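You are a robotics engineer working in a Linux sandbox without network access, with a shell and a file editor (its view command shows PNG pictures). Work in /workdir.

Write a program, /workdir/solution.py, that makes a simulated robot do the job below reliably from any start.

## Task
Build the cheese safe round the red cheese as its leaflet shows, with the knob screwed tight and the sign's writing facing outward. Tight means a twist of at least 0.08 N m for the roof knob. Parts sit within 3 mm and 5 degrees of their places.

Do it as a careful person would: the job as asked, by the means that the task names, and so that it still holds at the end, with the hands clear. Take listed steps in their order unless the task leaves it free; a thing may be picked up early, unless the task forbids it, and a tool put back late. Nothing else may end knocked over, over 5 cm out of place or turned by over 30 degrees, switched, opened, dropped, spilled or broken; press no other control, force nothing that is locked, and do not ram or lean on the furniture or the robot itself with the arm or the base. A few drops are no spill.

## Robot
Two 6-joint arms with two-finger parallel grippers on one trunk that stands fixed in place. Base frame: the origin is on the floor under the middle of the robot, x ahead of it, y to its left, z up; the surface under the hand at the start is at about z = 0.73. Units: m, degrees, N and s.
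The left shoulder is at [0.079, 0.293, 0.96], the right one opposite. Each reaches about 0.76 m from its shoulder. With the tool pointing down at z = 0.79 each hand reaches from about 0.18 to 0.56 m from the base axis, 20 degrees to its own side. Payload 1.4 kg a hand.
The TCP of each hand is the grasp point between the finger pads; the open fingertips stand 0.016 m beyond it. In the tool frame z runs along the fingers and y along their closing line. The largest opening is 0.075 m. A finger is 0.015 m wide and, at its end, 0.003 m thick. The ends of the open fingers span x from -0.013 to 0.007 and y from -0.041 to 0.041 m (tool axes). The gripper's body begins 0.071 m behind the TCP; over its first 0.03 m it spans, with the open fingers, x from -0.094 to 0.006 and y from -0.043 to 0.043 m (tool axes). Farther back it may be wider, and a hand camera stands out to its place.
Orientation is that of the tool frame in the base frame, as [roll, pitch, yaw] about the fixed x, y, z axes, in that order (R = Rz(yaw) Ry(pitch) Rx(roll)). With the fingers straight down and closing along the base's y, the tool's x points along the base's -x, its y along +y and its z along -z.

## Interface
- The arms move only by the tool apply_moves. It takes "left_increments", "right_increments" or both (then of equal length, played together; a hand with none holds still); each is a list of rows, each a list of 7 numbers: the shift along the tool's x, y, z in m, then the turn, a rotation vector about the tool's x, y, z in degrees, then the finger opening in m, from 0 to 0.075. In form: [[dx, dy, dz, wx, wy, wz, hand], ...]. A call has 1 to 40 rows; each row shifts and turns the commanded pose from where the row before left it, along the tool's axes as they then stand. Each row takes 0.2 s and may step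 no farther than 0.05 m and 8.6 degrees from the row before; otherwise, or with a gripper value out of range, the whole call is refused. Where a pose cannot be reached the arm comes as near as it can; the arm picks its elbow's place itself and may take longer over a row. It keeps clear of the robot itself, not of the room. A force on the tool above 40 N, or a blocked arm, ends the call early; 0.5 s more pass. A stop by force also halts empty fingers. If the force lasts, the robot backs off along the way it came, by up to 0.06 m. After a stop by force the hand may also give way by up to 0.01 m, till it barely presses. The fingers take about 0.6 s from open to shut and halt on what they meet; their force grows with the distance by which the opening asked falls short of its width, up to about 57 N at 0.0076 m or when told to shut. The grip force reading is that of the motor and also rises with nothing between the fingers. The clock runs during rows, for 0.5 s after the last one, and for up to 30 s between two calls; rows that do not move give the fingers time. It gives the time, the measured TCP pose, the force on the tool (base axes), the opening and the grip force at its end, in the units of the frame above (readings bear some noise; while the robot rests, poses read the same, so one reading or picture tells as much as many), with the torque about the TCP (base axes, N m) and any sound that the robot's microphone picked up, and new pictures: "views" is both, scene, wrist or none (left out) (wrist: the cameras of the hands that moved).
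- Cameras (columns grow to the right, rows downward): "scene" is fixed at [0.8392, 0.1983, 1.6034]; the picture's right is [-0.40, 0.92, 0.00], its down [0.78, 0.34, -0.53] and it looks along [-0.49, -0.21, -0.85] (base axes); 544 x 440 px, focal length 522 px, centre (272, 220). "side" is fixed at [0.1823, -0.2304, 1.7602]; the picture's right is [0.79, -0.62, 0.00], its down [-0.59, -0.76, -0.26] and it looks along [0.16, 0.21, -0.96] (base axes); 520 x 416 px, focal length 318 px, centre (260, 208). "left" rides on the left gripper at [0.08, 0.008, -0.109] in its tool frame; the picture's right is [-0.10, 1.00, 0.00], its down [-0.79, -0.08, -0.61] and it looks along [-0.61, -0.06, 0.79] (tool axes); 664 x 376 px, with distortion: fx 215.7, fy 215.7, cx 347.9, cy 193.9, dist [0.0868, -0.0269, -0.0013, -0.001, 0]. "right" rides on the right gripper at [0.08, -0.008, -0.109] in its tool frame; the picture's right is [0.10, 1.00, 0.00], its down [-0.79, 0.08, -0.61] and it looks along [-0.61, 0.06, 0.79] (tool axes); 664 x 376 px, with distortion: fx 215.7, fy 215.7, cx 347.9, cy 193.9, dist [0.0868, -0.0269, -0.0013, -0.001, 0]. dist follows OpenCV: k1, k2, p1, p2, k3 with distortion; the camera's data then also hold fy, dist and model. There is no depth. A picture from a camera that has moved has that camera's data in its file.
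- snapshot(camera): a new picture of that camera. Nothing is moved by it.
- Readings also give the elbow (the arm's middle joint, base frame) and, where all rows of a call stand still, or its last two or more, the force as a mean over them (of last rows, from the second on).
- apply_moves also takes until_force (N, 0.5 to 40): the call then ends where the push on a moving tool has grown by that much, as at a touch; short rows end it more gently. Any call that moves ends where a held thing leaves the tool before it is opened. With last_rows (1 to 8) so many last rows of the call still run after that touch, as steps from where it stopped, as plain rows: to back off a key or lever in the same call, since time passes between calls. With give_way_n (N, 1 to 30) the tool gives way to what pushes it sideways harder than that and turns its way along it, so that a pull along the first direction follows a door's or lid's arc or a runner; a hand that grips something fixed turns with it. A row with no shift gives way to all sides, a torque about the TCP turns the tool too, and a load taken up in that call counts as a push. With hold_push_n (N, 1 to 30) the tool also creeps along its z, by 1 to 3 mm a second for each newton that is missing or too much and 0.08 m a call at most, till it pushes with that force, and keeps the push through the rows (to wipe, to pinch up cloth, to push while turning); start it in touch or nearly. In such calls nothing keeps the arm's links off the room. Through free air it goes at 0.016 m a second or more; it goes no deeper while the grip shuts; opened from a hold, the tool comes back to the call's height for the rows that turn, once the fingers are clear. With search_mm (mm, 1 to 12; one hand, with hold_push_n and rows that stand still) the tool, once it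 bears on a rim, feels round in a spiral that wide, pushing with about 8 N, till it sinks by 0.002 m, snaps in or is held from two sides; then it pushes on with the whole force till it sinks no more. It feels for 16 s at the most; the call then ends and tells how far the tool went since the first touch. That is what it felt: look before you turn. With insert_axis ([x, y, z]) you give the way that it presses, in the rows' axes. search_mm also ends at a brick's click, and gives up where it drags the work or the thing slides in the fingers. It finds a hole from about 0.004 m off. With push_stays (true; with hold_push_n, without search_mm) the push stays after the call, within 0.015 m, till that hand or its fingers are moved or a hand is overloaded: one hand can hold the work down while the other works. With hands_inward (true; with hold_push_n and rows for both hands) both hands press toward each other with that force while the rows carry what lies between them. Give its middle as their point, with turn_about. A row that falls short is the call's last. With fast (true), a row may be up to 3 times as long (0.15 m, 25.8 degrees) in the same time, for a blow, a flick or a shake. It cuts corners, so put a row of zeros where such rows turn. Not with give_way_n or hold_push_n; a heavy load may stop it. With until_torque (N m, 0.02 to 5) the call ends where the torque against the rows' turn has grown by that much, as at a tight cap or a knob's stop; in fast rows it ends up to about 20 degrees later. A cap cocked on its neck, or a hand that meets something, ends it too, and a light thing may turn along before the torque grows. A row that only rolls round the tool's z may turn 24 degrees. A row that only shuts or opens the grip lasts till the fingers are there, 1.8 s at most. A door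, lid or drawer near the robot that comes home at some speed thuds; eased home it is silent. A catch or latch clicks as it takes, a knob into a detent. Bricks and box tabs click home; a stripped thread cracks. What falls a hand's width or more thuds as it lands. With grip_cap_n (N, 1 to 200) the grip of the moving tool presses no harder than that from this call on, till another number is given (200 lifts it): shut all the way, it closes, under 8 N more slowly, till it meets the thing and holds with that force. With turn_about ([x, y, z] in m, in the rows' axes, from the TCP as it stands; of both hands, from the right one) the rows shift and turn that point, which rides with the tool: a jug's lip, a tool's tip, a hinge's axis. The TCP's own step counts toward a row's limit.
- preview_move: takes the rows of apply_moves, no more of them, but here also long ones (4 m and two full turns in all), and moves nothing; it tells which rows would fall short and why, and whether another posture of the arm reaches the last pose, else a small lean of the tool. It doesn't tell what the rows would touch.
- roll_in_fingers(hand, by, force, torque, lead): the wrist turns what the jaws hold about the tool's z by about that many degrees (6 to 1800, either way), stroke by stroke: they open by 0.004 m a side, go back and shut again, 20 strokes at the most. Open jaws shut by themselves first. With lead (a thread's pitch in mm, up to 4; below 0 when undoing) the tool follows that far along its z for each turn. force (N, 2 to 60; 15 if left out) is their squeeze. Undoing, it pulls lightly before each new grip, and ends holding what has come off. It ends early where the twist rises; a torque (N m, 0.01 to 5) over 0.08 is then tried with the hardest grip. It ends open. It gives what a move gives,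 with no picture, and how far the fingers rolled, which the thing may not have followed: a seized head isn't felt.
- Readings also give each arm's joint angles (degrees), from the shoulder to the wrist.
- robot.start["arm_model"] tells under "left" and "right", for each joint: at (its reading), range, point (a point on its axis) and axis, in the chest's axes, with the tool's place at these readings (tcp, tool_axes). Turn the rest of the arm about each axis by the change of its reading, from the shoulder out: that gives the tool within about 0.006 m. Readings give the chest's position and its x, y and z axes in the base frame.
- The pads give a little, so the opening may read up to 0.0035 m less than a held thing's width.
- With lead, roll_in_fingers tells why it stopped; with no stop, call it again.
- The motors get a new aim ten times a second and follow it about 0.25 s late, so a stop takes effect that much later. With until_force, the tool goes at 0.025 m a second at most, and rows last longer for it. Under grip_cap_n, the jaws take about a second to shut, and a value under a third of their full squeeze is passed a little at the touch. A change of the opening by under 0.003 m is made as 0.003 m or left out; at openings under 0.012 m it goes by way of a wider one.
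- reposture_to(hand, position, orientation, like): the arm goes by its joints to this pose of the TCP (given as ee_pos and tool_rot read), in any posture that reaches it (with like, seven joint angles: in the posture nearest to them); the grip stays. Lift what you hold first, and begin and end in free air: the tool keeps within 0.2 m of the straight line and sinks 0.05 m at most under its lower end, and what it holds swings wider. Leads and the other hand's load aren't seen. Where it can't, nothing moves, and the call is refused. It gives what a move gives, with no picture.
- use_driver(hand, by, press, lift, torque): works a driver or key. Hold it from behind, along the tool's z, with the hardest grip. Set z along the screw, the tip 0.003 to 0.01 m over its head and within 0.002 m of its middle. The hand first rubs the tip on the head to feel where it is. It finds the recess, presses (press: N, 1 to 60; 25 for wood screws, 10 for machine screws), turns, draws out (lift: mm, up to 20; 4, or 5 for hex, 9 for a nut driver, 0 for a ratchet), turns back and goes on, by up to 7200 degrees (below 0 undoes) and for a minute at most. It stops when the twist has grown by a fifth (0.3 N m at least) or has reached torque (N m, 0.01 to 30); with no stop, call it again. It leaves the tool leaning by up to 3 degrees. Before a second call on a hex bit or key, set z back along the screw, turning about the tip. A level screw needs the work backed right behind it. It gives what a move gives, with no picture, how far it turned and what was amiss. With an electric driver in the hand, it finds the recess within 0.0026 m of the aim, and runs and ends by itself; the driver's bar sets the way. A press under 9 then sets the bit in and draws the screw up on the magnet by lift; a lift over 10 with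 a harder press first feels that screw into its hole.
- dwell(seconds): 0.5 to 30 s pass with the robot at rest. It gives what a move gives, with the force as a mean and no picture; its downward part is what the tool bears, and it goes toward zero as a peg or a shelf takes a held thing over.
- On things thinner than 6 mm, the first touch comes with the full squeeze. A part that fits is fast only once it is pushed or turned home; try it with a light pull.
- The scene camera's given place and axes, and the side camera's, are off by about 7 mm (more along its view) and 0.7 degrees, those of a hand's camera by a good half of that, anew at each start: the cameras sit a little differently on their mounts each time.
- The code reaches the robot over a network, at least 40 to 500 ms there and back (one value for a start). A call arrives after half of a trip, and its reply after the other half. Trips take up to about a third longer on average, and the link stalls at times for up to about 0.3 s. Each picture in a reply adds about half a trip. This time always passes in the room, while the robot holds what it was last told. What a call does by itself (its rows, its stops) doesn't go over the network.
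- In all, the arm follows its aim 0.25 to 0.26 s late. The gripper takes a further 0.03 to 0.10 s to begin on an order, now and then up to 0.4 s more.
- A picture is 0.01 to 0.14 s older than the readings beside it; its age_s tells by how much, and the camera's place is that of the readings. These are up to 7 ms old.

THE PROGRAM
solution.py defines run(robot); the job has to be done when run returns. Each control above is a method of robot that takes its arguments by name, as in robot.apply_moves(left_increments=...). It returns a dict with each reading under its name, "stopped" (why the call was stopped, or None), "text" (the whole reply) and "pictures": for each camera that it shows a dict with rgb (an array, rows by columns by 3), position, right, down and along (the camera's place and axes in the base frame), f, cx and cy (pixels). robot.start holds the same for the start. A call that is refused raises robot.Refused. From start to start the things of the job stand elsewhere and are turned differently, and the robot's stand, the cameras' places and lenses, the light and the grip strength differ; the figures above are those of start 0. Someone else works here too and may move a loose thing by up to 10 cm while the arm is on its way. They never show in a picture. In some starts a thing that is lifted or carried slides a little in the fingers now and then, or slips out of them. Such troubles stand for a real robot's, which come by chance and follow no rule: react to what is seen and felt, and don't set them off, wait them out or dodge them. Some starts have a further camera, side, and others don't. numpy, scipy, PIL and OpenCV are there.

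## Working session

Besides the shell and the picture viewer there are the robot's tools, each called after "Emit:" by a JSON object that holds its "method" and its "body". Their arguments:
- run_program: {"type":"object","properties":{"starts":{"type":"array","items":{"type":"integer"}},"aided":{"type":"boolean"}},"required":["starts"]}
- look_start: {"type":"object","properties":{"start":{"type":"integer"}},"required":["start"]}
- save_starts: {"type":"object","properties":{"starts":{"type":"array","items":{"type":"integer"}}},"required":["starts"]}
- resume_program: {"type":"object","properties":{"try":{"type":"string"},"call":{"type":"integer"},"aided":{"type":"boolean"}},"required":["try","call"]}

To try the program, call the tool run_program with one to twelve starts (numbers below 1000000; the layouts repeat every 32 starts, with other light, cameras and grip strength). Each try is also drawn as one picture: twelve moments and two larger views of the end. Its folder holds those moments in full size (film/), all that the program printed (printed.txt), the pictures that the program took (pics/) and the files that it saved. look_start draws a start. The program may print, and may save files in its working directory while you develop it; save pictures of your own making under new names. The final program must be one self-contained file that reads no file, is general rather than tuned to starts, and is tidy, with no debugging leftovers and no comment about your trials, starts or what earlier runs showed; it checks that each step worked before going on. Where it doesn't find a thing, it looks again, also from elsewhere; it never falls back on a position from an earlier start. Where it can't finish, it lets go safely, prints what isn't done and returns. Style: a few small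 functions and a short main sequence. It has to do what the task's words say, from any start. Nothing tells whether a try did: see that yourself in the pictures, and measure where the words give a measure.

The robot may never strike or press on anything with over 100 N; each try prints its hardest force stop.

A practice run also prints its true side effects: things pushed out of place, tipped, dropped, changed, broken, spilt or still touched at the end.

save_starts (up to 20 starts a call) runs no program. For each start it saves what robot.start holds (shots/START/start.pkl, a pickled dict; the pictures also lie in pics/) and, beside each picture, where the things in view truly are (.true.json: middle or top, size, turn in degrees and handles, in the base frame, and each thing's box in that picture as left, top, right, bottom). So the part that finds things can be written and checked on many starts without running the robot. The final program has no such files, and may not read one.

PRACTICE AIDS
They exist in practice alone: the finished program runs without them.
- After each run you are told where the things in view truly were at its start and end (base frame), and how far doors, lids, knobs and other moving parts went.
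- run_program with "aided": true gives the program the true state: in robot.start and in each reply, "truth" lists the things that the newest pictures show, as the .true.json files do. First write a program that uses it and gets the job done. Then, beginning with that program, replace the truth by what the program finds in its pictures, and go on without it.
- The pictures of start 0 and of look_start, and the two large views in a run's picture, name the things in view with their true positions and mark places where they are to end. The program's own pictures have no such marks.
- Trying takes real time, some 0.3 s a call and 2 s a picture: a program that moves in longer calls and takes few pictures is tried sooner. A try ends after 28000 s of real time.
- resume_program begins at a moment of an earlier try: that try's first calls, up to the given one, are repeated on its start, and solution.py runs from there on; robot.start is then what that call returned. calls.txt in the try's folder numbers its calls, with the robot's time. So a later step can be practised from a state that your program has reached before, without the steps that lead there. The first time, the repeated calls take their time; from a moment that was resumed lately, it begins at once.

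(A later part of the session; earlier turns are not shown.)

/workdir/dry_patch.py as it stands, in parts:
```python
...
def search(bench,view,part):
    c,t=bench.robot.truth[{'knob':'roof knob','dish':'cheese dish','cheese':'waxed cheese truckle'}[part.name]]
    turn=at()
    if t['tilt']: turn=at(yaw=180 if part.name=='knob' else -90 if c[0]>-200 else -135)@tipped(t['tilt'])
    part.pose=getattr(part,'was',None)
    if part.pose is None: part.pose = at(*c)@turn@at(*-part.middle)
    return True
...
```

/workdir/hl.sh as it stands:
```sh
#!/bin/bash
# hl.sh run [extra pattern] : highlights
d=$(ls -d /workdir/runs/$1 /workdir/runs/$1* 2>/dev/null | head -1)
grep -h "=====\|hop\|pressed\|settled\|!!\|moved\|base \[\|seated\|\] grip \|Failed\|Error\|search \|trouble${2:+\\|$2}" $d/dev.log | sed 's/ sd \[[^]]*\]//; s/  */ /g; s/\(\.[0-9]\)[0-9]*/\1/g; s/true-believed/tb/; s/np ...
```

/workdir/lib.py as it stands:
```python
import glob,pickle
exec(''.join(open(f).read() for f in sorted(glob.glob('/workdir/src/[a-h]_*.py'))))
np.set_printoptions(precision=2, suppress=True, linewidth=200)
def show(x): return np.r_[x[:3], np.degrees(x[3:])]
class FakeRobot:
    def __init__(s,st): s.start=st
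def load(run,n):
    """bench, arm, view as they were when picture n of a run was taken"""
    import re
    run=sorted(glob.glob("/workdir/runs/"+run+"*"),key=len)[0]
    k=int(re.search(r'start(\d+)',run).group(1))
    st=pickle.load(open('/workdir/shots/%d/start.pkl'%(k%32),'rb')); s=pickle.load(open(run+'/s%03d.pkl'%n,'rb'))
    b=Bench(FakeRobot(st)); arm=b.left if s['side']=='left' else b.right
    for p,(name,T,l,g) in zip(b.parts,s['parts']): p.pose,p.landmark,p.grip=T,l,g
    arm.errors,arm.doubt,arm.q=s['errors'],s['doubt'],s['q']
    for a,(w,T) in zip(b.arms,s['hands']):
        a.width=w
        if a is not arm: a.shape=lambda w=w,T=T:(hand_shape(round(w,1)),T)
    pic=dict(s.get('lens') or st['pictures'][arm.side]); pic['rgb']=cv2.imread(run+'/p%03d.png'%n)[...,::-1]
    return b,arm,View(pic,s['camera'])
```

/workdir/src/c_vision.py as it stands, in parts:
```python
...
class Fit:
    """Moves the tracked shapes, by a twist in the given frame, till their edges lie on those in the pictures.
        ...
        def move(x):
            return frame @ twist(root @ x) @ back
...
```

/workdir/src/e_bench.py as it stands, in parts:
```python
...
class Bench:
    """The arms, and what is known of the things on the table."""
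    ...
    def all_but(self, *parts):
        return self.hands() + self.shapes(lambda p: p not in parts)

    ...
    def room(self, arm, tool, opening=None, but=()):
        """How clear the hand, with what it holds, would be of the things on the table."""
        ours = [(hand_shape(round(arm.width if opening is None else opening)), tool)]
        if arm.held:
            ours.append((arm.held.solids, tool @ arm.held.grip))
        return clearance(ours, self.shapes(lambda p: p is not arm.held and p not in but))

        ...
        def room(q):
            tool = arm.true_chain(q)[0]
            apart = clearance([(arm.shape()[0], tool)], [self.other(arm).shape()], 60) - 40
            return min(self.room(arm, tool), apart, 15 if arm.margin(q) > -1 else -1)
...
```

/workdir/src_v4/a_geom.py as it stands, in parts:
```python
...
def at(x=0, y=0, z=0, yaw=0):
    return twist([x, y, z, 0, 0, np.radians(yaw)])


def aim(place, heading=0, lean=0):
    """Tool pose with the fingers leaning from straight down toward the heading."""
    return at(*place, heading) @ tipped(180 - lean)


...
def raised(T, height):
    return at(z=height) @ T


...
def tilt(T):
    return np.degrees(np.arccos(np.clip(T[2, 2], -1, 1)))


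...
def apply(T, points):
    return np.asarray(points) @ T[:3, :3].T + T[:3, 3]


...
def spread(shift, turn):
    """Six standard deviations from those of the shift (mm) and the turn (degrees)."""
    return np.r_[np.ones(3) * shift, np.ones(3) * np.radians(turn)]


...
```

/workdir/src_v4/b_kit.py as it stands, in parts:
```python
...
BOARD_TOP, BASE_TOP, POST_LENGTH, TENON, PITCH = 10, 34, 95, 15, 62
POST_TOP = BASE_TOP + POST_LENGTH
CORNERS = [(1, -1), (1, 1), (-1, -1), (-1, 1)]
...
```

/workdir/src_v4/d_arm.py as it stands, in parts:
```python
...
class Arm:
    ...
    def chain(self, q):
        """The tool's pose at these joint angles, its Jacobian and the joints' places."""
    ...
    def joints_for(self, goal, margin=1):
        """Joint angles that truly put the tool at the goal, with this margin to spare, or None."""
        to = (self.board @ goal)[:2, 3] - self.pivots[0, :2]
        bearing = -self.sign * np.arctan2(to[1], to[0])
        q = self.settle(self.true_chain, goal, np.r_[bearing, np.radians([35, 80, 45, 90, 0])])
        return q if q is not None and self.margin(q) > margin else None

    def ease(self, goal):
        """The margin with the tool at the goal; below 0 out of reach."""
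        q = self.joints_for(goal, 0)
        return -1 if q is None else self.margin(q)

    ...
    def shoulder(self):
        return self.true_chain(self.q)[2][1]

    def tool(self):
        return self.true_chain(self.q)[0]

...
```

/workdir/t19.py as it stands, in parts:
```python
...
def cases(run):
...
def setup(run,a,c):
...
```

View /workdir/v/a.png

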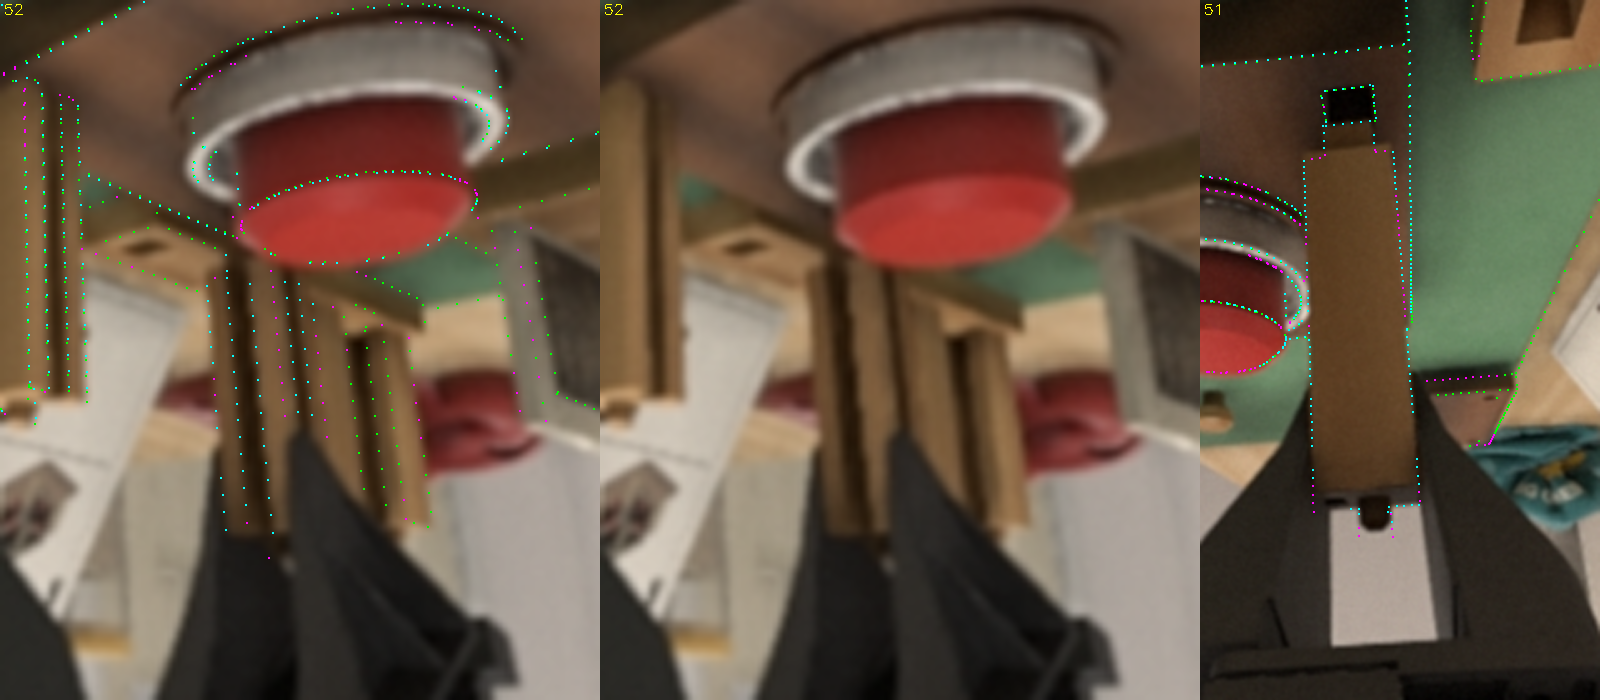

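```bash
cd /workdir && cat > t20.py <<'E'
from t19 import *
for run in sys.argv[1:]:
    last=None;k=0
    for a,c in cases(run):
        k=k+1 if last==(a[1],a[0]-2) else 0; last=(a[1],a[0])
        if k>0 or a[1] not in ('post','sign','screen'): continue
        b,arm,part,vs,true=setup(run,a,c)
        print(run[-2:],a[0],a[1],'tilt',c[5],end=' ')
        for name,d,drop in (('t',spread([.7,.7,.7],.5),0),('v',spread([.7,.7,4],.5),0),('v8',spread([.7,.7,4],.5),8)):
            T=raised(part.pose,-drop); f=Fit(vs,[(part.solids,T)],b.all_but(part),at(*arm.tool()[:3,3]),d,2.5); T=f.move@T
            print(' %s m %.2f n %d'%(name,f.match,f.count),(true-apply(T,part.middle)).round(1),'%.1f'%tilt(T),end=' |')
        print()
E
OMP_NUM_THREADS=1 python3 t20.py 022_start2 022_start23 | sed 's/  */ /g'
python3 - <<'E'
import pickle,numpy as np
np.set_printoptions(precision=2,suppress=True,linewidth=200)
for r in ('022_start2','022_start23'):
    R=pickle.load(open('/workdir/runs/%s/rec.pkl'%r,'rb'))
    for side in ('left','right'):
        d=np.degrees(np.array([x[2]-x[1] for x in R if x[0]==side and x[2] is not None]))
        print(r,side,len(d)); print(np.percentile(d,[5,20,50,80,95],axis=0))
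R=pickle.load(open('/workdir/runs/022_start2/rec.pkl','rb'))
for x in R:
    if x[5] in (337,349,361,373,385,397,409,421,433,445,457,469): print(x[5],x[4],x[3],np.degrees(x[2]-x[1]),x[8])
E
W=60 ./hl.sh 022_start2 | grep "=====\|hop [0-9]" | awk '{printf "%s ", ($2=="=====")? "\n"$3$4 : $3}' | head -20
```

```text
t2 30 post tilt 0.0 t m 0.84 n 363 [-0.3 0.6 0.1] 0.5 | v m 0.84 n 360 [-0.3 0.5 0.1] 0.5 | v8 m 0.76 n 356 [-0.3 0.5 8.4] 0.5 |
t2 45 post tilt 0.0 t m 0.73 n 241 [-0. 2.9 1.8] 0.4 | v m 0.73 n 250 [-0. 3.1 2.2] 0.3 | v8 m 0.61 n 251 [-0. 3.3 10.1] 0.3 |
t2 52 post tilt 0.0 t m 0.72 n 231 [1.2 2.2 0.3] 0.2 | v m 0.71 n 228 [ 1.2 2.2 -0.5] 0.2 | v8 m 0.61 n 233 [1.3 2.1 8.4] 0.3 |
t2 59 post tilt 0.0 t m 0.64 n 279 [0.4 1.3 0.5] 0.1 | v m 0.64 n 280 [0.4 1.3 0.4] 0.1 | v8 m 0.63 n 270 [0.4 1.4 4.3] 0.1 |
t2 66 screen tilt 0.0 t m 0.93 n 197 [0.5 1.3 0.6] 0.5 | v m 0.93 n 201 [0.5 1.2 0.8] 0.6 | v8 m 0.78 n 216 [ 0.7 1.4 10.2] 0.5 |
t2 73 screen tilt 0.0 t m 0.84 n 284 [-0.2 -0.6 -0.4] 0.4 | v m 0.83 n 283 [-0.2 -0.6 0.5] 0.2 | v8 m 0.84 n 282 [-0.2 -0.6 -0.3] 0.4 |
t2 80 screen tilt 0.0 t m 0.78 n 246 [-0.8 -0.4 1.3] 0.3 | v m 0.78 n 247 [-0.8 -0.4 1.4] 0.3 | v8 m 0.78 n 245 [-0.8 -0.4 1.4] 0.3 |
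t2 87 screen tilt 0.0 t m 0.84 n 286 [-0.4 0.8 0.6] 0.4 | v m 0.84 n 285 [-0.4 0.8 0.6] 0.4 | v8 m 0.77 n 299 [-0.2 1.5 2.4] 0.7 |
t2 149 sign tilt 0.0 t m 0.50 n 133 [ 0.3 1.2 -1.2] 0.6 | v m 0.50 n 133 [ 0.3 1.2 -1.3] 0.6 | v8 m 0.61 n 109 [0.3 1.2 7.5] 0.5 |
23 42 post tilt 1.0 t m 0.83 n 364 [ 0.4 0.5 -0.1] 0.8 | v m 0.82 n 367 [ 0.4 0.5 -0.3] 0.8 | v8 m 0.71 n 373 [0.5 0.3 8.2] 0.8 |
23 49 post tilt 1.0 t m 0.62 n 251 [ 0.2 1.1 -1.5] 0.6 | v m 0.64 n 257 [ 0.2 1. -2.6] 0.8 | v8 m 0.67 n 272 [0.4 1.9 1.2] 0.2 |
23 68 post tilt 0.0 t m 0.80 n 405 [0.8 2.3 1.1] 0.3 | v m 0.80 n 404 [0.8 2.3 1. ] 0.3 | v8 m 0.70 n 392 [0.8 2.3 8. ] 0.3 |
022_start2 left 308
[[-0.14 -0.52 -1.09 -0.71 -0.31 -0.44]
 [-0.05 -0.14 -0.58 -0.39 -0.15 -0.25]
 [ 0.03  0.19 -0.11  0.05 -0.01 -0.06]
 [ 0.14  0.62  0.4   0.56  0.17  0.16]
 [ 0.25  1.24  1.14  0.95  0.42  0.3 ]]
022_start2 right 48
[[-0.29 -0.84 -1.55 -0.68 -0.26 -0.29]
 [-0.11 -0.39 -0.83 -0.33 -0.2  -0.11]
 [ 0.    0.07  0.1  -0.01 -0.04 -0.  ]
 [ 0.1   0.36  0.3   0.28  0.09  0.18]
 [ 0.2   0.65  0.91  0.84  0.43  0.39]]
022_start23 left 109
[[-0.27 -0.49 -0.77 -0.53 -0.14 -0.24]
 [-0.09 -0.17 -0.24 -0.29 -0.02 -0.12]
 [-0.01  0.38  0.11 -0.07  0.18 -0.  ]
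 [ 0.05  1.11  0.62  0.44  0.51  0.08]
 [ 0.14  1.44  1.05  1.4   0.78  0.18]]
022_start23 right 47
[[-0.22 -0.55 -0.64 -0.73 -0.34 -0.32]
 [-0.13 -0.25 -0.39 -0.25 -0.22 -0.19]
 [-0.01  0.02 -0.04 -0.08 -0.06 -0.01]
 [ 0.1   0.3   0.39  0.22  0.09  0.14]
 [ 0.22  0.63  0.49  0.53  0.29  0.39]]
337 [-0.02, -0.11, 0.07] [-5.1  2.4 -0.1] [ 0.03  0.27  0.5  -0.11 -0.11 -0.49] 7.5
349 [0.03, 0.04, 0.07] [-1.8  0.7  0.4] [-0.05  1.28 -0.75  0.86 -0.09 -0.69] 7.3
361 [0.03, -0.09, 0.07] [-3.3  0.6  0.4] [ 0.07  0.6  -0.63  0.97 -0.18 -0.35] 6.6
373 [-0.05, -0.08, 0.1] [-6.   2.8  0.9] [ 0.01  0.91  0.31  0.13 -0.09 -0.37] 7.2
385 [-0.03, -0.04, 0.11] [ 5.8 -3.3  1.7] [-0.21  1.03 -0.33  0.66 -0.14 -0.27] 6.4
397 [0.02, 0.09, 0.06] [ 9.4 -6.   3. ] [-0.03  0.76 -0.78  1.08 -0.31 -0.42] 6.1
409 [0.02, 0.1, 0.05] [ 6.3 -4.3  2.7] [-0.15  1.28 -0.54  0.91 -0.14 -0.73] 7.1
421 [0.02, -0.08, 0.07] [ 5.1 -3.4  2.5] [-0.05  1.03 -0.29  0.66 -0.14 -0.62] 6.1
433 [-0.02, -0.09, 0.09] [-8.8  4.2  0. ] [-0.03  0.79  0.    0.15 -0.19 -0.39] 5.5
445 [-0.07, -0.06, 0.06] [-7.9  4.2 -0.7] [-0.18  0.19 -0.08  0.17 -0.28 -0.33] 6.5
457 [0.03, -0.1, 0.12] [-10.1   5.8   0. ] [ 0.06  0.44 -0.35  0.5  -0.42 -0.34] 7.1
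469 [0.04, 0.01, 0.16] [ 4.3 -2.7  1.2] [ 0.02  1.18 -0.97  1.21 -0.19 -0.93] 7.6

lookinground 
dishcall 0 
cheesecall 0 
makingroom 
drawingthe 
post1 0 1 2 3 4 5 6 7 8 9 10 11 12 
post2 0 
post3 0 
post4 0 
screen1 0 
screen2 0 
screen3 0 
screen4 0 
roofcall 0 
knobcall 0 
screwingcall 
signcall 0 
clearcall 
```

```bash
cd /workdir && W=120 ./hl.sh 022_start2 | sed -n '/===== post 1/,/===== post 2/p'; sed -n '/===== post 1/,/===== post 2/p' runs/022_start2/dev.log | grep "follow\|watch\|refit:base" | sed 's/ sd \[[^]]*\]//; s/  */ /g; s/\(\.[0-9]\)[0-9]*/\1/g; s/true-believed/tb/' | cut -c1-120 | head -16
```

```text
[65] ===== post 1 call 65 real 165
[65] grip post left [ 0. 0. 74.] lean 35 head -0 -91 merit 33
[82] hop 0 [-0.7 -0.5 -2.1 0.1 0.2 -0.0] tb [0.8 1.6 0.9] yaw 89.0 tilt 0
[83] hop stirred 0 [ 0.5 0. -0.1 0.0 -0.1 -0.2]
[84] hop 1 [ 0.3 -1.4 -0.6 0.0 -0.2 -0.1] tb [1.1 2.4 1.4] yaw 89.0 tilt 1
[85] hop stirred 1 [ 0.6 -0.4 0.3 -0.1 -0.1 -0.1]
[86] hop 2 [-0.6 0.2 -2.9 0.2 0.4 -0.1] tb [0.6 1.6 0.7] yaw 89.0 tilt 1
[87] hop stirred 2 [-1.1 0.1 -2.9 0.0 0.1 -0.1]
[92] hop 3 [-0.5 1.8 -0.6 0.1 0.0 0.0] tb [0.2 0.5 1.3] yaw 89.0 tilt 0
[93] hop stirred 3 [ 0.0 1.8 0.1 0. -0.0 -0.0]
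[94] hop 4 [-1.3 1.1 -0.8 0.1 0.1 -0.2 ] tb [0.6 1.1 1.6] yaw 89.0 tilt 0
[95] hop stirred 4 [-0.3 1.2 -0.9 -0.0 -0.2 -0.1]
[96] hop 5 [-1.0 3. -0.5 0.2 0.2 0.0] tb [0.1 0.8 1.3] yaw 89.0 tilt 1
[97] hop stirred 5 [-0.0 2.8 -0.6 -0.1 -0.0 0.3]
[102] hop 6 [-2.3 0.3 -0.7 0.1 0.1 -0.0] tb [0.9 1.5 1.5] yaw 89.0 tilt 1
[103] hop stirred 6 [-0.1 2.6 -0.6 -0.0 0.0 0.1]
[104] hop 7 [-2.4 2.2 -0.5 0.2 0.3 0.0] tb [1.3 1.2 1.3] yaw 89.0 tilt 1
[105] hop stirred 7 [-1.3 2.1 -0.6 0.0 -0.0 0.1]
[106] hop 8 [-0.5 1.2 -0.4 0.1 -0.0 -0.1] tb [0.4 1.3 1.2] yaw 89.0 tilt 1
[107] hop stirred 8 [ 0.3 2.3 -0.4 -0.1 -0.4 -0.2 ]
[112] hop 9 [-1.1 2.2 -0.3 0.2 -0.0 0.2] tb [ 0. -0.8 1. ] yaw 89.0 tilt 1
[113] hop stirred 9 [-1.2 1.3 -0.6 0.0 0.3 -0.1 ]
[114] hop 10 [ 0.3 1.6 -0.4 0.0 -0.1 -0.1] tb [0.5 0.9 1.1] yaw 89.0 tilt 1
[115] hop stirred 10 [ 0.6 1.5 -0.1 -0.2 -0.4 -0.0]
[116] hop 11 [-2.4 2.5 0.0 0.3 0.3 -0.0] tb [-0. -0.1 0.7] yaw 89.0 tilt 1
[117] hop stirred 11 [-1.2 0.1 -0.7 -0.0 0.0 -0.1]
[122] hop 12 [ 1.6 1.9 -3.9 0.2 -0.0 0.3] tb [-0.6 -0.8 0.6] yaw 90.0 tilt 1
[123] pressed [-0.0 1.7 -1.0 0.3 0.2 0.0] tb [-0.7 -1.5 1.7] yaw 89.0 tilt 1
[127] settled post 0.7 [-0.3 1.5 -0.3 -0.4 0.2 0.7 ] tb [-0. 2.6 1.1] yaw 90.0 tilt 0
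[127] ===== post 2 call 127 real 461
[76] fit 29 refit:base m 0.9 n 39 s 0.5 [-0.0 -0.3 0.0 -0. -0. 0.0]
[76] follow 29 post m 0.8 [0.2 0.0 0.2 0.1 0.0 0.0] tb [-0.7 0. 0.9] yaw 180.0 tilt 1
[80] fit 30 refit:base m 0.4 n 312 s 0.3 [-0. -0.0 0.0 -0. 0.0 0.0]
[80] follow 30 post m 0.8 [-0.0 -0.3 0.0 -0.2 0.0 -0.0] tb [-0.4 1.2 0.3] yaw 89.0 tilt 0
[81] fit 31 watch m 0.6 n 339 s 1.0 [ 0.3 0.8 -0.2 -0.0 0.0 -0.0]
[81] follow 31 post m 0.8 [-0.2 0.6 0.1 -0.0 0.0 -0.2] tb [-0.2 0.6 0.1] yaw 89.0 tilt 0
[90] fit 32 refit:base m 0.5 n 269 s 0.3 [-0.0 -0.0 0.0 -0.0 0.0 0.0]
[90] follow 32 post m 0.8 [ 0.0 -0.0 -0.0 0.0 0.0 -0.1] tb [-0.4 0.3 0.6] yaw 89.0 tilt 1
[91] fit 33 watch m 0.6 n 345 s 1.1 [ 0.5 0.8 -0.3 -0.0 0.0 -0.0]
[91] follow 33 post m 0.9 [ 0.0 0.3 0.1 -0.0 -0.0 0.1] tb [-0.4 -0. 0.5] yaw 89.0 tilt 1
[100] fit 34 refit:base m 0.4 n 296 s 0.3 [-0.0 0.0 0.0 -0. 0.0 -0.0]
[100] follow 34 post m 0.8 [-0.0 -0.7 -0.0 -0.3 0.0 -0.1] tb [-0. 1. 0.3] yaw 89.0 tilt 1
[101] fit 35 watch m 0.6 n 345 s 1.0 [ 0.5 0.5 -0.4 -0.0 0.0 -0.0]
[101] follow 35 post m 0.8 [-0.0 0.4 0.1 -0.0 0.0 0. ] tb [0. 0.6 0.2] yaw 89.0 tilt 1
[110] fit 36 refit:base m 0.5 n 293 s 0.4 [-0.0 0.0 0.0 -0. 0.0 0.0]
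[110] follow 36 post m 0.8 [ 0.0 -0.4 -0.1 -0.1 0. -0.1] tb [-0.1 0.6 0.3] yaw 89.0 tilt 1
```

```bash
cd /workdir && sed -n '/===== drawing/,/===== post 1/p' runs/022_start2/dev.log | grep "fit\|base \[" | sed 's/  */ /g; s/\(\.[0-9]\)[0-9]*/\1/g; s/true-believed/tb/' | cut -c1-160 | tail -3; python3 pv.py runs/022_start2 25 30 31 41 -c 2 -s 1.25 -r 20,0,644,330
```

```text
[65] fit 25 look m 0.8 n 693 s 0.7 [ 0.5 -0.5 -0.3 0.1 0.0 -0.1 ] sd [0.1 0.1 0.0 0.0 0.0 0.0]
[65] fit 25 refit:base m 0.7 n 498 s 0.6 [ 0.9 -2.2 0.0 -0.0 -0. -1.1] sd [0.0 0.1 0.0 0.0 0.0 0.0]
[65] base [-64.1 72.5 0.0 0.0 0.0 -1.0] [([-75.0, 73.0, 24.0], -91.0, 0)]
```

View /workdir/v/a.png

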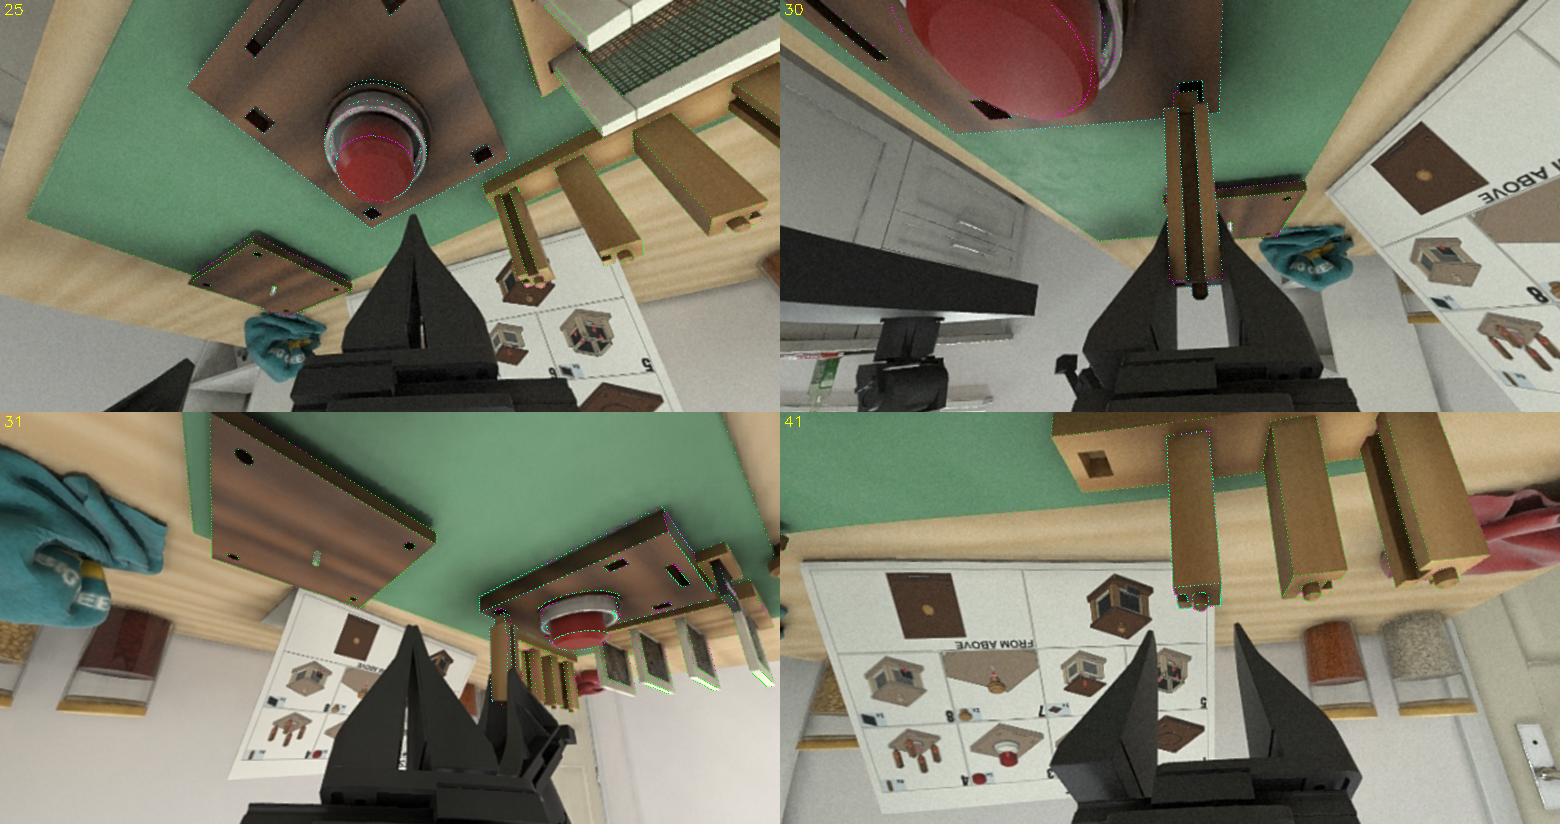

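```bash
cd /workdir && cat shape.py | head -60; grep -h "picture\|===== \|refit:cheese\|follow.*cheese" runs/022_start2/dev.log | sed -n '/===== cheese/,/===== making/p' | sed 's/ sd \[[^]]*\]//; s/  */ /g; s/\(\.[0-9]\)[0-9]*/\1/g; s/true-believed/tb/' | cut -c1-120;  python3 pv.py runs/022_start2 17 18 21 23 -c 2 -s 2 -r 170,0,570,260; grep -h -A12 truckle shots/2/pics/*left*.true.json | tr -d ' \n' | cut -c1-400
```

```text
# coordinate search of shape parameters over several pictures
from lib import *
def tune(make,p0,cases,doubt,steps=(1,.5,.25),fixed=()):
    p=np.array(p0,float)
    def score(p):
        sol=make(p); t=0
        for view,T,others in cases:
            f=Fit(view,[(sol,T)],others,T,doubt,2)
            E=Edges(view,[(sol,f.move@T)],others,1.5); E.scan(4)
            t+=np.minimum(E.match(np.zeros(len(E.points)),.6)[1]/.4,1).mean()
        return t/len(cases)
    best=score(p); print(p,best)
    for st in steps:
        for rep in range(2):
            for i in range(len(p)):
                if i in fixed: continue
                for d in (st,-st):
                    while True:
                        q=p.copy(); q[i]+=d; s=score(q)
                        if s>best+.001: p,best=q,s
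                        else: break
        print(p,round(best,3))
    return p
def case(run,n,name,T=None):
    b,arm,view=load(run,n); b.look(arm,view); part=[p for p in b.parts if p.name==name][0]
    return view,part.pose if T is None else T,b.shapes(lambda p:p is not part)+b.hands()
if __name__=='__main__':
    cs=[case('017',n,'knob') for n in (17,18,19,20,21)]
    K=cs[1][1]; cs+=[case('017',n,'knob',K) for n in (13,15,16)]
    tune(lambda p:[drum(p[0],p[1],0,p[2],PINE),drum(16,16,p[2],p[3],PINE),drum(16,p[4],p[3],30,PINE)],[9,9,14,26,12],cs,spread([1,1,.5],.5))
    cs=[case('017',n,'roof') for n in (8,9,14,21,23)]
    tune(lambda p:[block(0,0,80,80,0,12,WALNUT),drum(p[0],p[0],12,p[1],STEEL),*[drum(p[2],p[2],11,12.05,HOLE,p[3]*a,p[3]*b,'top') for a,b in CORNERS]],[2.5,24.5,5,63],cs,spread([1,1,.5],.3),(.5,.25))
[30] ===== cheese call 30 real 75
[31] picture 14 left
[32] picture 15 right
[34] picture 16 right
[34] fit 16 refit:cheese m 0.6 n 246 s 2.6 [ 4.5 9. 1.5 0.7 0.1 -1.9]
[36] picture 17 right
[36] fit 17 refit:cheese m 0.6 n 224 s 0.1 [-0.0 0.3 -0.1 0.0 0.0 -0.2]
[39] picture 18 right
[42] picture 19 right
[44] picture 20 right
[44] follow 20 cheese m 0.7 [ 0.3 -0.5 0.5 -0.0 -0.2 0.0] tb [-1.6 -0.2 0.8] yaw 85.0 tilt 15
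[48] picture 21 right
[48] follow 21 cheese m 0.4 [-0.0 0.0 0.0 0.0 -0.0 -0.0] tb [-1.7 0.1 1.1] yaw 94.0 tilt 0
[49] picture 22 left
[49] follow 22 cheese m 0.3 [0. 0. 0. 0. 0. 0.] tb [-0.7 0.1 1.1] yaw 94.0 tilt 0
[53] picture 23 right
[53] fit 23 refit:cheese m 0.5 n 159 s 0.6 [-0.7 -0.2 -0.4 -0.0 0.1 0.0]
[53] ===== making room call 53 real 129
{"time_s":0.0,"things":[{"name":"cornerpost","centre":[0.605,0.285,0.802],"size":[0.024,0.024,0.118],"yaw":-90.0,"tilt":0,"foot_top_z":[0.743,0.861],"box":[387,234,407,274]},{"name":"cornerpost","centre":[0.605,0.227,0.802],"size":[0.024,0.024,0.118],"yaw":0.0,"tilt":0,"foot_top_z":[0.743,0.861],"box":[364,234,379,274]},{"name":"cornerpost","centre":[0.605,0.169,0.802],"size":[0.024,0.024,0.118],"
```

View /workdir/v/a.png

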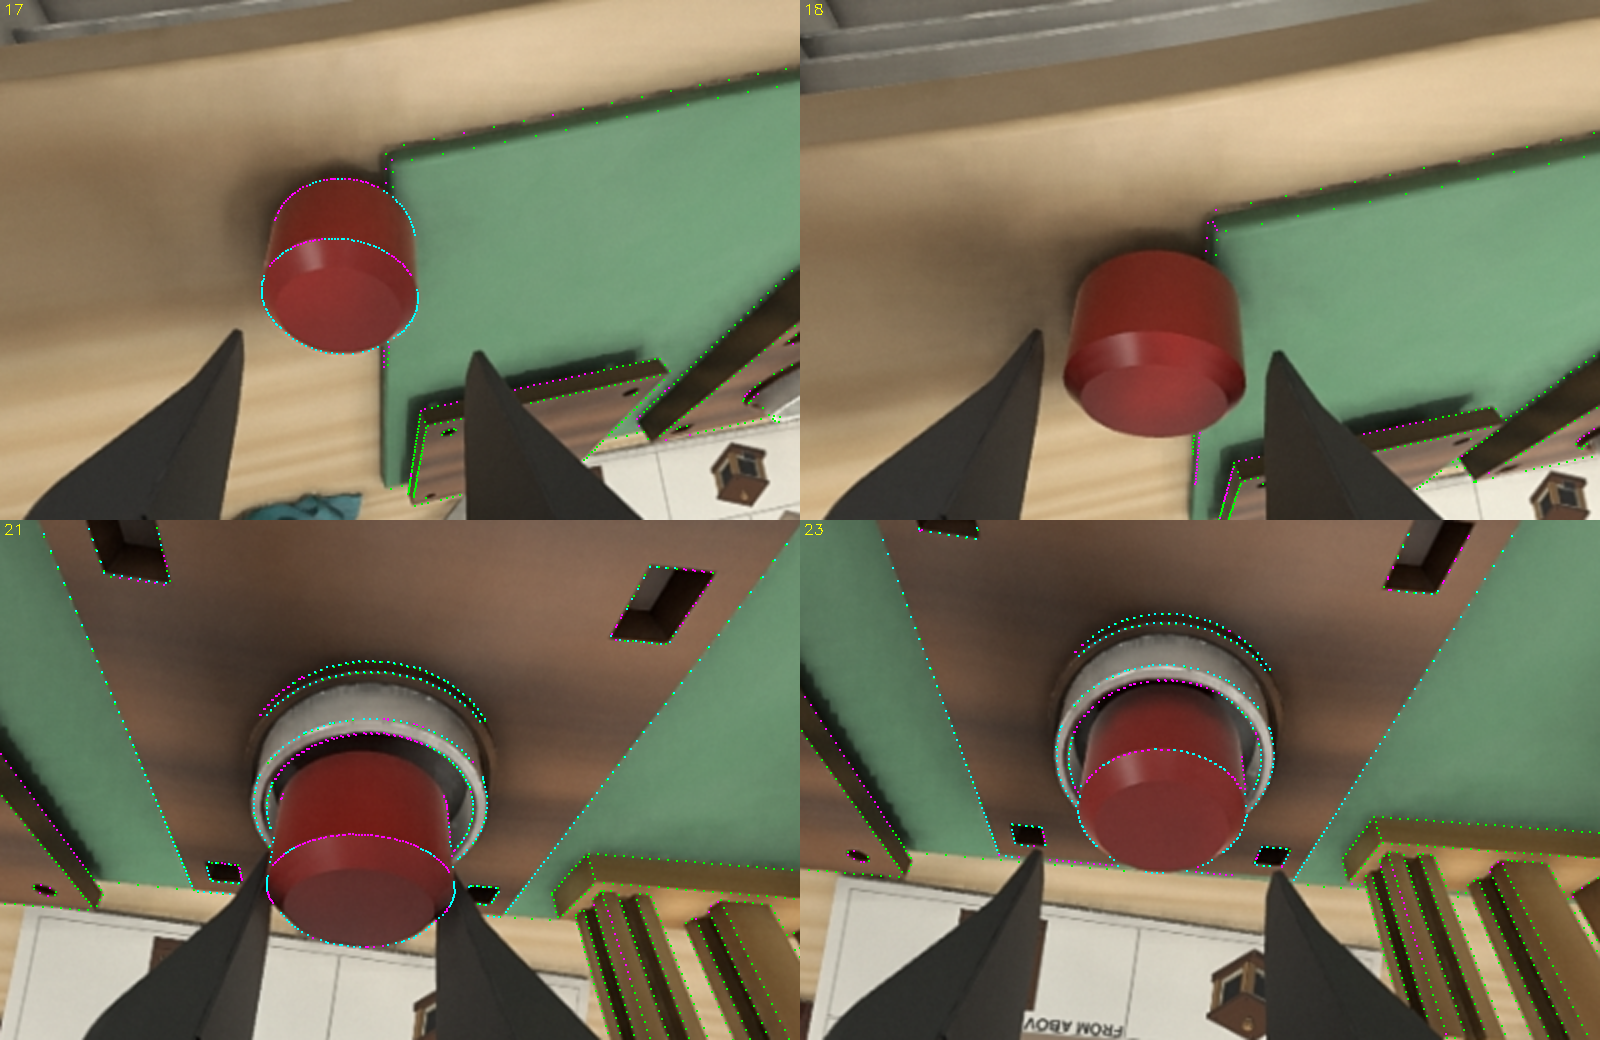

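```bash
cd /workdir && cat dry.py dry_patch.py t12.py; cat > t21.py <<'E'
from lib import *
import sys,types,re
m=types.ModuleType('<run_path>'); m.__dict__.update(globals()); sys.modules['<run_path>']=m
for f in sorted(glob.glob('runs/02*/ck_*.pkl')):
    if not re.search('dish|drawing|post_2|sign',f): continue
    b,o,c=pickle.load(open(f,'rb')); arm=b.left; out=[]
    for probe in (aim((-60,100,100),-20,30),aim((-20,0,108),-90,35),aim((-160,70,60),0,45)):
        q=arm.joints_for(probe,-30); out.append(None if q is None else (arm.chain(q)[0][:3,3]-probe[:3,3]-o).round())
    print(f,o,arm.pivots[0],arm.pivots[1],(arm.shoulder()+o).round(),*out)
E
OMP_NUM_THREADS=1 python3 t21.py | sed 's/  */ /g'
```

```text
# dry run: ideal robot, no pictures.  dry.py start [start ...]
import sys,json,time,traceback
from lib import *
import lib
G=lib.__dict__
V=[False]
def log(*a):
    if V[0] or str(a[0]).startswith(('grip','drag','park')) and a[0]!='gripped': print('  ',*a)
G['log']=log; G['truth']=lambda n:''
class Fake:
    Refused=RuntimeError
    def __init__(s,k):
        s.start=pickle.load(open('shots/%d/start.pkl'%k,'rb')); s.state=dict(s.start); s.t=0; s.pics=0; s.shut={}
    def apply_moves(s,**o):
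        for arm in s.b.arms:
            rows=o.get(arm.side+'_increments')
            if not rows: continue
            assert len(rows)<=40
            for r in rows:
                assert norm(r[:3])<=.05 and norm(r[3:6])<=8.6 and 0<=r[6]<=.075,r
            s.t+=.2*len(rows)+.8
            T=arm.command; q=arm.settle(arm.chain,T,arm.q)
            if q is None: q=arm.joints_for(inv(arm.board@twist(arm.errors[:6]))@T,-10)
            d=arm.side+'_'
            w=rows[-1][6]
            if w==0:
                f=sys._getframe()
                while f and 'width' not in f.f_locals: f=f.f_back
                w=s.state[d+'grip_width'] if arm.held else f.f_locals['width']/1000 if f else 0
            s.state.update({d+'moment':0,d+'ee_pos':T[:3,3]/1000,d+'tool_rot':Rotation.from_matrix(T[:3,:3]).as_euler('xyz',degrees=True),d+'joint angles':np.degrees(np.insert(q,2,0)),d+'grip_width':w})
        return dict(s.state,stopped=None,text='')
class F: match=1; twist=np.zeros(6); move=np.eye(4); doubt=np.eye(6)*1e-4
class Vw: located=True
def look(b,arm,view=None): b.robot.pics+=1; return Vw()
Bench.look=look; Bench.refit=lambda *a,**k:F(); Bench.follow=lambda *a:1; Bench.find_board=lambda *a:True
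if 'dry_patch' in sys.modules or glob.glob('dry_patch.py'): exec(open('dry_patch.py').read())
for k in sys.argv[1:]:
    if k=='-v': V[0]=True; continue
    k=int(k); r=Fake(k); b=r.b=Bench(r)
    tr={}
    for f in glob.glob('shots/%d/pics/*.true.json'%k):
        d=json.load(open(f))
        for t in d['things']: tr[t['name']]=t
    o=np.array(tr['green work board']['centre'])*[1000,1000,0]+[45,-12,730]
    for a in b.arms: a.board=at(*o)
    for p in b.parts: p.weight=0
    r.truth={n:(np.array(t['centre'])*1000-o,t) for n,t in tr.items()}
    print('start',k,o); t0=time.time()
    for name,step,*d in STEPS:
        if V[0]: print('==',name)
        try: step(b,*d)
        except Failed as e: print('   FAILED',name,e); V[0] and traceback.print_exc(); break
    print('   sim %.0f s, %d pictures, cpu %.0f s'%(r.t,r.pics,time.time()-t0))
_pr=Arm.pressing
Arm.pressing=lambda s,goal,force=(0,0,0),point=(0,0,0): _pr(s,goal,np.array(force)*[0,0,.2],point)
def search(bench,view,part):
    c,t=bench.robot.truth[{'knob':'roof knob','dish':'cheese dish','cheese':'waxed cheese truckle'}[part.name]]
    turn=at()
    if t['tilt']: turn=at(yaw=180 if part.name=='knob' else -90 if c[0]>-200 else -135)@tipped(t['tilt'])
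    part.pose=getattr(part,'was',None)
    if part.pose is None: part.pose = at(*c)@turn@at(*-part.middle)
    return True
Bench.search=search
_lg=G['let_go']
def lg(arm,rise):
    p=arm.held; p.pose=raised(p.pose,4.5 if p.name in('knob','cheese') else 0); p.was=p.pose; _lg(arm,rise)
G['let_go']=lg
G['off']=lambda p:''; G['OPT']=dict(strokes=1)
Bench.watch=lambda b,a,both=False:(look(b,a),both and look(b,a),1)[2]
_bg=G['best_grip']
def bg(bench,arms,part,grips,seats,opening,rise):
    r=_bg(bench,arms,part,grips,seats,opening,rise)
    if r is None and V[0]:
        for arm in arms:
          for g in grips:
            T=part.pose@g; o=[(round(arm.ease(T)),round(arm.ease(raised(T,r_))),round(bench.room(arm,T,opening,[part]))) for T,r_ in [(T,40),(seats[0]@g,rise)]]
            if min(o[0][:2])>0 or o[0][2]>2 and o[0][0]>0: print('DBG',arm.side,round(heading_of(T)),round(180-tilt(T)),o)
    return r
G['best_grip']=bg
import os
if os.environ.get('FAST'):
    _in=G['install']
    def inst(bench,part,arms,grips,width,seats,depth=0):
        if part.name in os.environ['FAST'].split(','): part.pose=bench.base.pose@seats[0]; part.landmark=True; bench.safe.append(part)
        else: _in(bench,part,arms,grips,width,seats,depth)
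    G['install']=inst
from lib import *
def cal(k):
    st=pickle.load(open('shots/%d/start.pkl'%k,'rb')); b=Bench(FakeRobot(st))
    l,r,vs,T,ok=pickle.load(open('shots/%d/cal.pkl'%k,'rb')); b.left.__dict__.update(l); b.right.__dict__.update(r)
    views=[]
    for v in vs: w=View.__new__(View); w.__dict__.update(v); views.append(w)
    return b,views,T
if __name__=='__main__':
    rows=[]
    for name in ('knob','dish','cheese'):
        row=[]
        for k in (2,8,12,13,14,16,19,31,23,27,26,0):
            b,views,T=cal(k); c=T[name][0]
            v=max(views,key=lambda v:-abs(apply(inv(v.camera),c)[0])); u=v.pixels(c).round().astype(int); r=28 if name=='knob' else 45
            im=np.pad(v.rgb,((200,200),(200,200),(0,0)))[u[1]+200-r:u[1]+200+r,u[0]+200-r:u[0]+200+r]
            im=cv2.resize(im,(168,168),interpolation=cv2.INTER_CUBIC)[...,::-1].clip(0,255).astype(np.uint8).copy(); cv2.putText(im,str(k),(2,12),0,.4,(0,255,255)); row.append(im)
        rows+=[np.hstack(row[:6]),np.hstack(row[6:])]
    cv2.imwrite('v/a.png',np.vstack(rows))
runs/022_start2/ck_dish.pkl [535. -22. 730.] [ 60.1 299.8 919.1] [ 78.3 291.5 960. ] [ 82. 284. 965.] [ 1. -14. 11.] [ -4. -16. 12.] [ -3. -12. 9.]
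runs/022_start2/ck_drawing_the_base_near.pkl [535. -22. 730.] [ 60.1 299.8 919.1] [ 78.3 291.5 960. ] [ 90. 300. 954.] [ 0. -9. 11.] [ 3. -14. 11.] [ -6. -10. 13.]
runs/022_start2/ck_post_2.pkl [535. -22. 730.] [ 60.1 299.8 919.1] [ 78.3 291.5 960. ] [ 90. 294. 952.] [ 0. -10. 12.] [ 3. -14. 10.] [ -6. -11. 15.]
runs/022_start2/ck_sign.pkl [535. -22. 730.] [ 60.1 299.8 919.1] [ 78.3 291.5 960. ] [ 88. 293. 956.] [ 2. -5. 9.] [ 5. -10. 7.] [-4. -8. 12.]
runs/022_start23/ck_dish.pkl [485. -72. 730.] [ 60. 299.8 919.2] [ 76.9 310.5 960.1] [ 85. 296. 964.] [ 4. -5. 6.] [ 6. -0. 12.] [ 3. -9. 2.]
runs/022_start23/ck_drawing_the_base_near.pkl [485. -72. 730.] [ 60. 299.8 919.2] [ 76.9 310.5 960.1] [ 67. 296. 961.] [ 4. -2. 10.] [ 7. -0. 20.] [5. 1. 5.]
runs/022_start23/ck_post_2.pkl [485. -72. 730.] [ 60. 299.8 919.2] [ 76.9 310.5 960.1] [ 78. 281. 956.] [-2. -5. 5.] [-4. -2. 10.] [-6. -6. 4.]
```

```bash
cd /workdir && cat > t22.py <<'E'
from lib import *
import lib
lib.log=lambda *a:None
st=pickle.load(open('shots/0/start.pkl','rb'))
def make(X,Y,n):
    b=Bench(FakeRobot(st))
    for a in b.arms: a.board=at(X,Y,740)
    b.parts=[b.base]
    b.dish.pose=at(z=34); b.cheese.pose=at(z=38); b.parts+=[b.dish,b.cheese]
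    for k,(a,c) in enumerate(CORNERS[:n]):
        b.posts[k].pose=at(PITCH*a,PITCH*c,BASE_TOP,np.degrees(np.arctan2(c,a))+135); b.parts.append(b.posts[k])
    return b
def best(b,arm,Ts,opening,rise):
    r=(-9,0)
    for T in Ts:
        e=min(arm.ease(T),arm.ease(raised(T,rise)))
        if e>r[0] and b.room(arm,T,opening)>3: r=(e,180-tilt(T))
    return '%3.0f/%2.0f'%r
for name in ('post1','screen1','screen2'):
  print(name)
  for Y in (-140,-115,-90,-65,-40,-15,10):
    row=[]
    for X in (420,435,450,465,480):
        b=make(X,Y,0 if name=='post1' else 4); arm=b.left
        if name=='post1': Ts=[aim((62,-62,108),h,l) for h in (-90,0) for l in range(10,76,5)]; row.append(best(b,arm,Ts,44,31))
        if name=='screen1': Ts=[aim((62,s,122),-90,l) for s in (0,18) for l in range(10,71,5)]; row.append(best(b,arm,Ts,26,111))
        if name=='screen2': Ts=[aim((-s,-62,122),0,l) for s in (0,18) for l in range(10,71,5)]; row.append(best(b,arm,Ts,26,111))
    print(Y,*row)
print('sign seat')
for Y in (-115,-40,35):
    row=[]
    for X in (420,428,435,442,450,465):
        b=make(X,Y,4); b.roof.pose=at(z=POST_TOP); b.parts.append(b.roof)
        row.append(' '.join(best(b,arm,[aim((-89,0,59),0,l)@at(z=-8) for l in range(35,66,5)],71,28) for arm in b.arms[:1]))
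    print(Y,*row)
print('face grip')
for X in (435,485):
 for dy in (0,30,50):
    row=[]
    for dx in (0,20,30,35,40,45):
        b=make(X,-70,4); b.roof.pose=at(z=POST_TOP); b.parts.append(b.roof)
        for p in b.parts: p.pose=at(-dx,dy)@p.pose
        b.parts.append(b.board); arm=b.left
        r=max((round(b.room(arm,T,24)),round(arm.ease(T))) for T in [aim((-175,117,50),h,l) for h in (-90,90) for l in range(5,71,5)] if min(arm.ease(T),arm.ease(raised(T,40)))>6)
        row.append(r)
    print(X,dy,*row)
E
OMP_NUM_THREADS=1 python3 t22.py
```

```text
post1
-140  42/70  39/75  34/75  25/75  12/75
-115  43/65  40/70  37/75  35/75  28/75
-90  44/60  41/65  37/70  38/70  37/75
-65  43/55  44/60  42/60  42/65  41/70
-40  48/55  48/55  46/60  47/60  45/65
-15  52/50  51/50  51/55  50/55  49/60
10  57/45  54/50  55/50  53/55  54/55
screen1
-140  41/65  34/65  24/65  10/65  -1/10
-115  41/60  38/65  33/65  23/65   5/65
-90  41/60  39/60  36/65  30/65  19/65
-65  42/55  39/60  37/60  34/65  26/65
-40  42/55  40/55  37/60  34/60  31/65
-15  40/55  40/55  37/55  35/60  30/65
10  39/55  39/55  36/55  33/60  30/60
screen2
-140   6/65  -1/10  -1/10  -1/10  -1/10
-115  31/65  27/65  23/65  18/65  10/65
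-90  37/60  37/60  36/65  35/65  31/65
-65  42/55  41/55  41/60  41/60  40/60
-40  44/55  45/55  45/55  45/55  44/60
-15  48/50  48/50  48/50  48/55  48/55
10  50/50  51/50  52/50  52/50  52/50
sign seat
-115   3/45  11/45  19/45  26/45  34/45  49/45
-40   4/45  12/45  19/45  26/45  34/45  49/45
35   4/45  12/45  19/45  26/45  34/45  50/45
face grip
435 0 (11, 43) (11, 43) (11, 43) (11, 32) (11, 32) (11, 32)
435 30 (11, 43) (11, 43) (11, 43) (10, 44) (7, 25) (7, 25)
435 50 (11, 43) (11, 43) (11, 43) (10, 44) (5, 44) (0, 44)
485 0 (11, 51) (11, 51) (11, 51) (11, 42) (11, 42) (11, 42)
485 30 (11, 51) (11, 51) (11, 51) (10, 61) (7, 36) (7, 36)
485 50 (11, 51) (11, 51) (11, 51) (10, 61) (5, 61) (0, 61)
```

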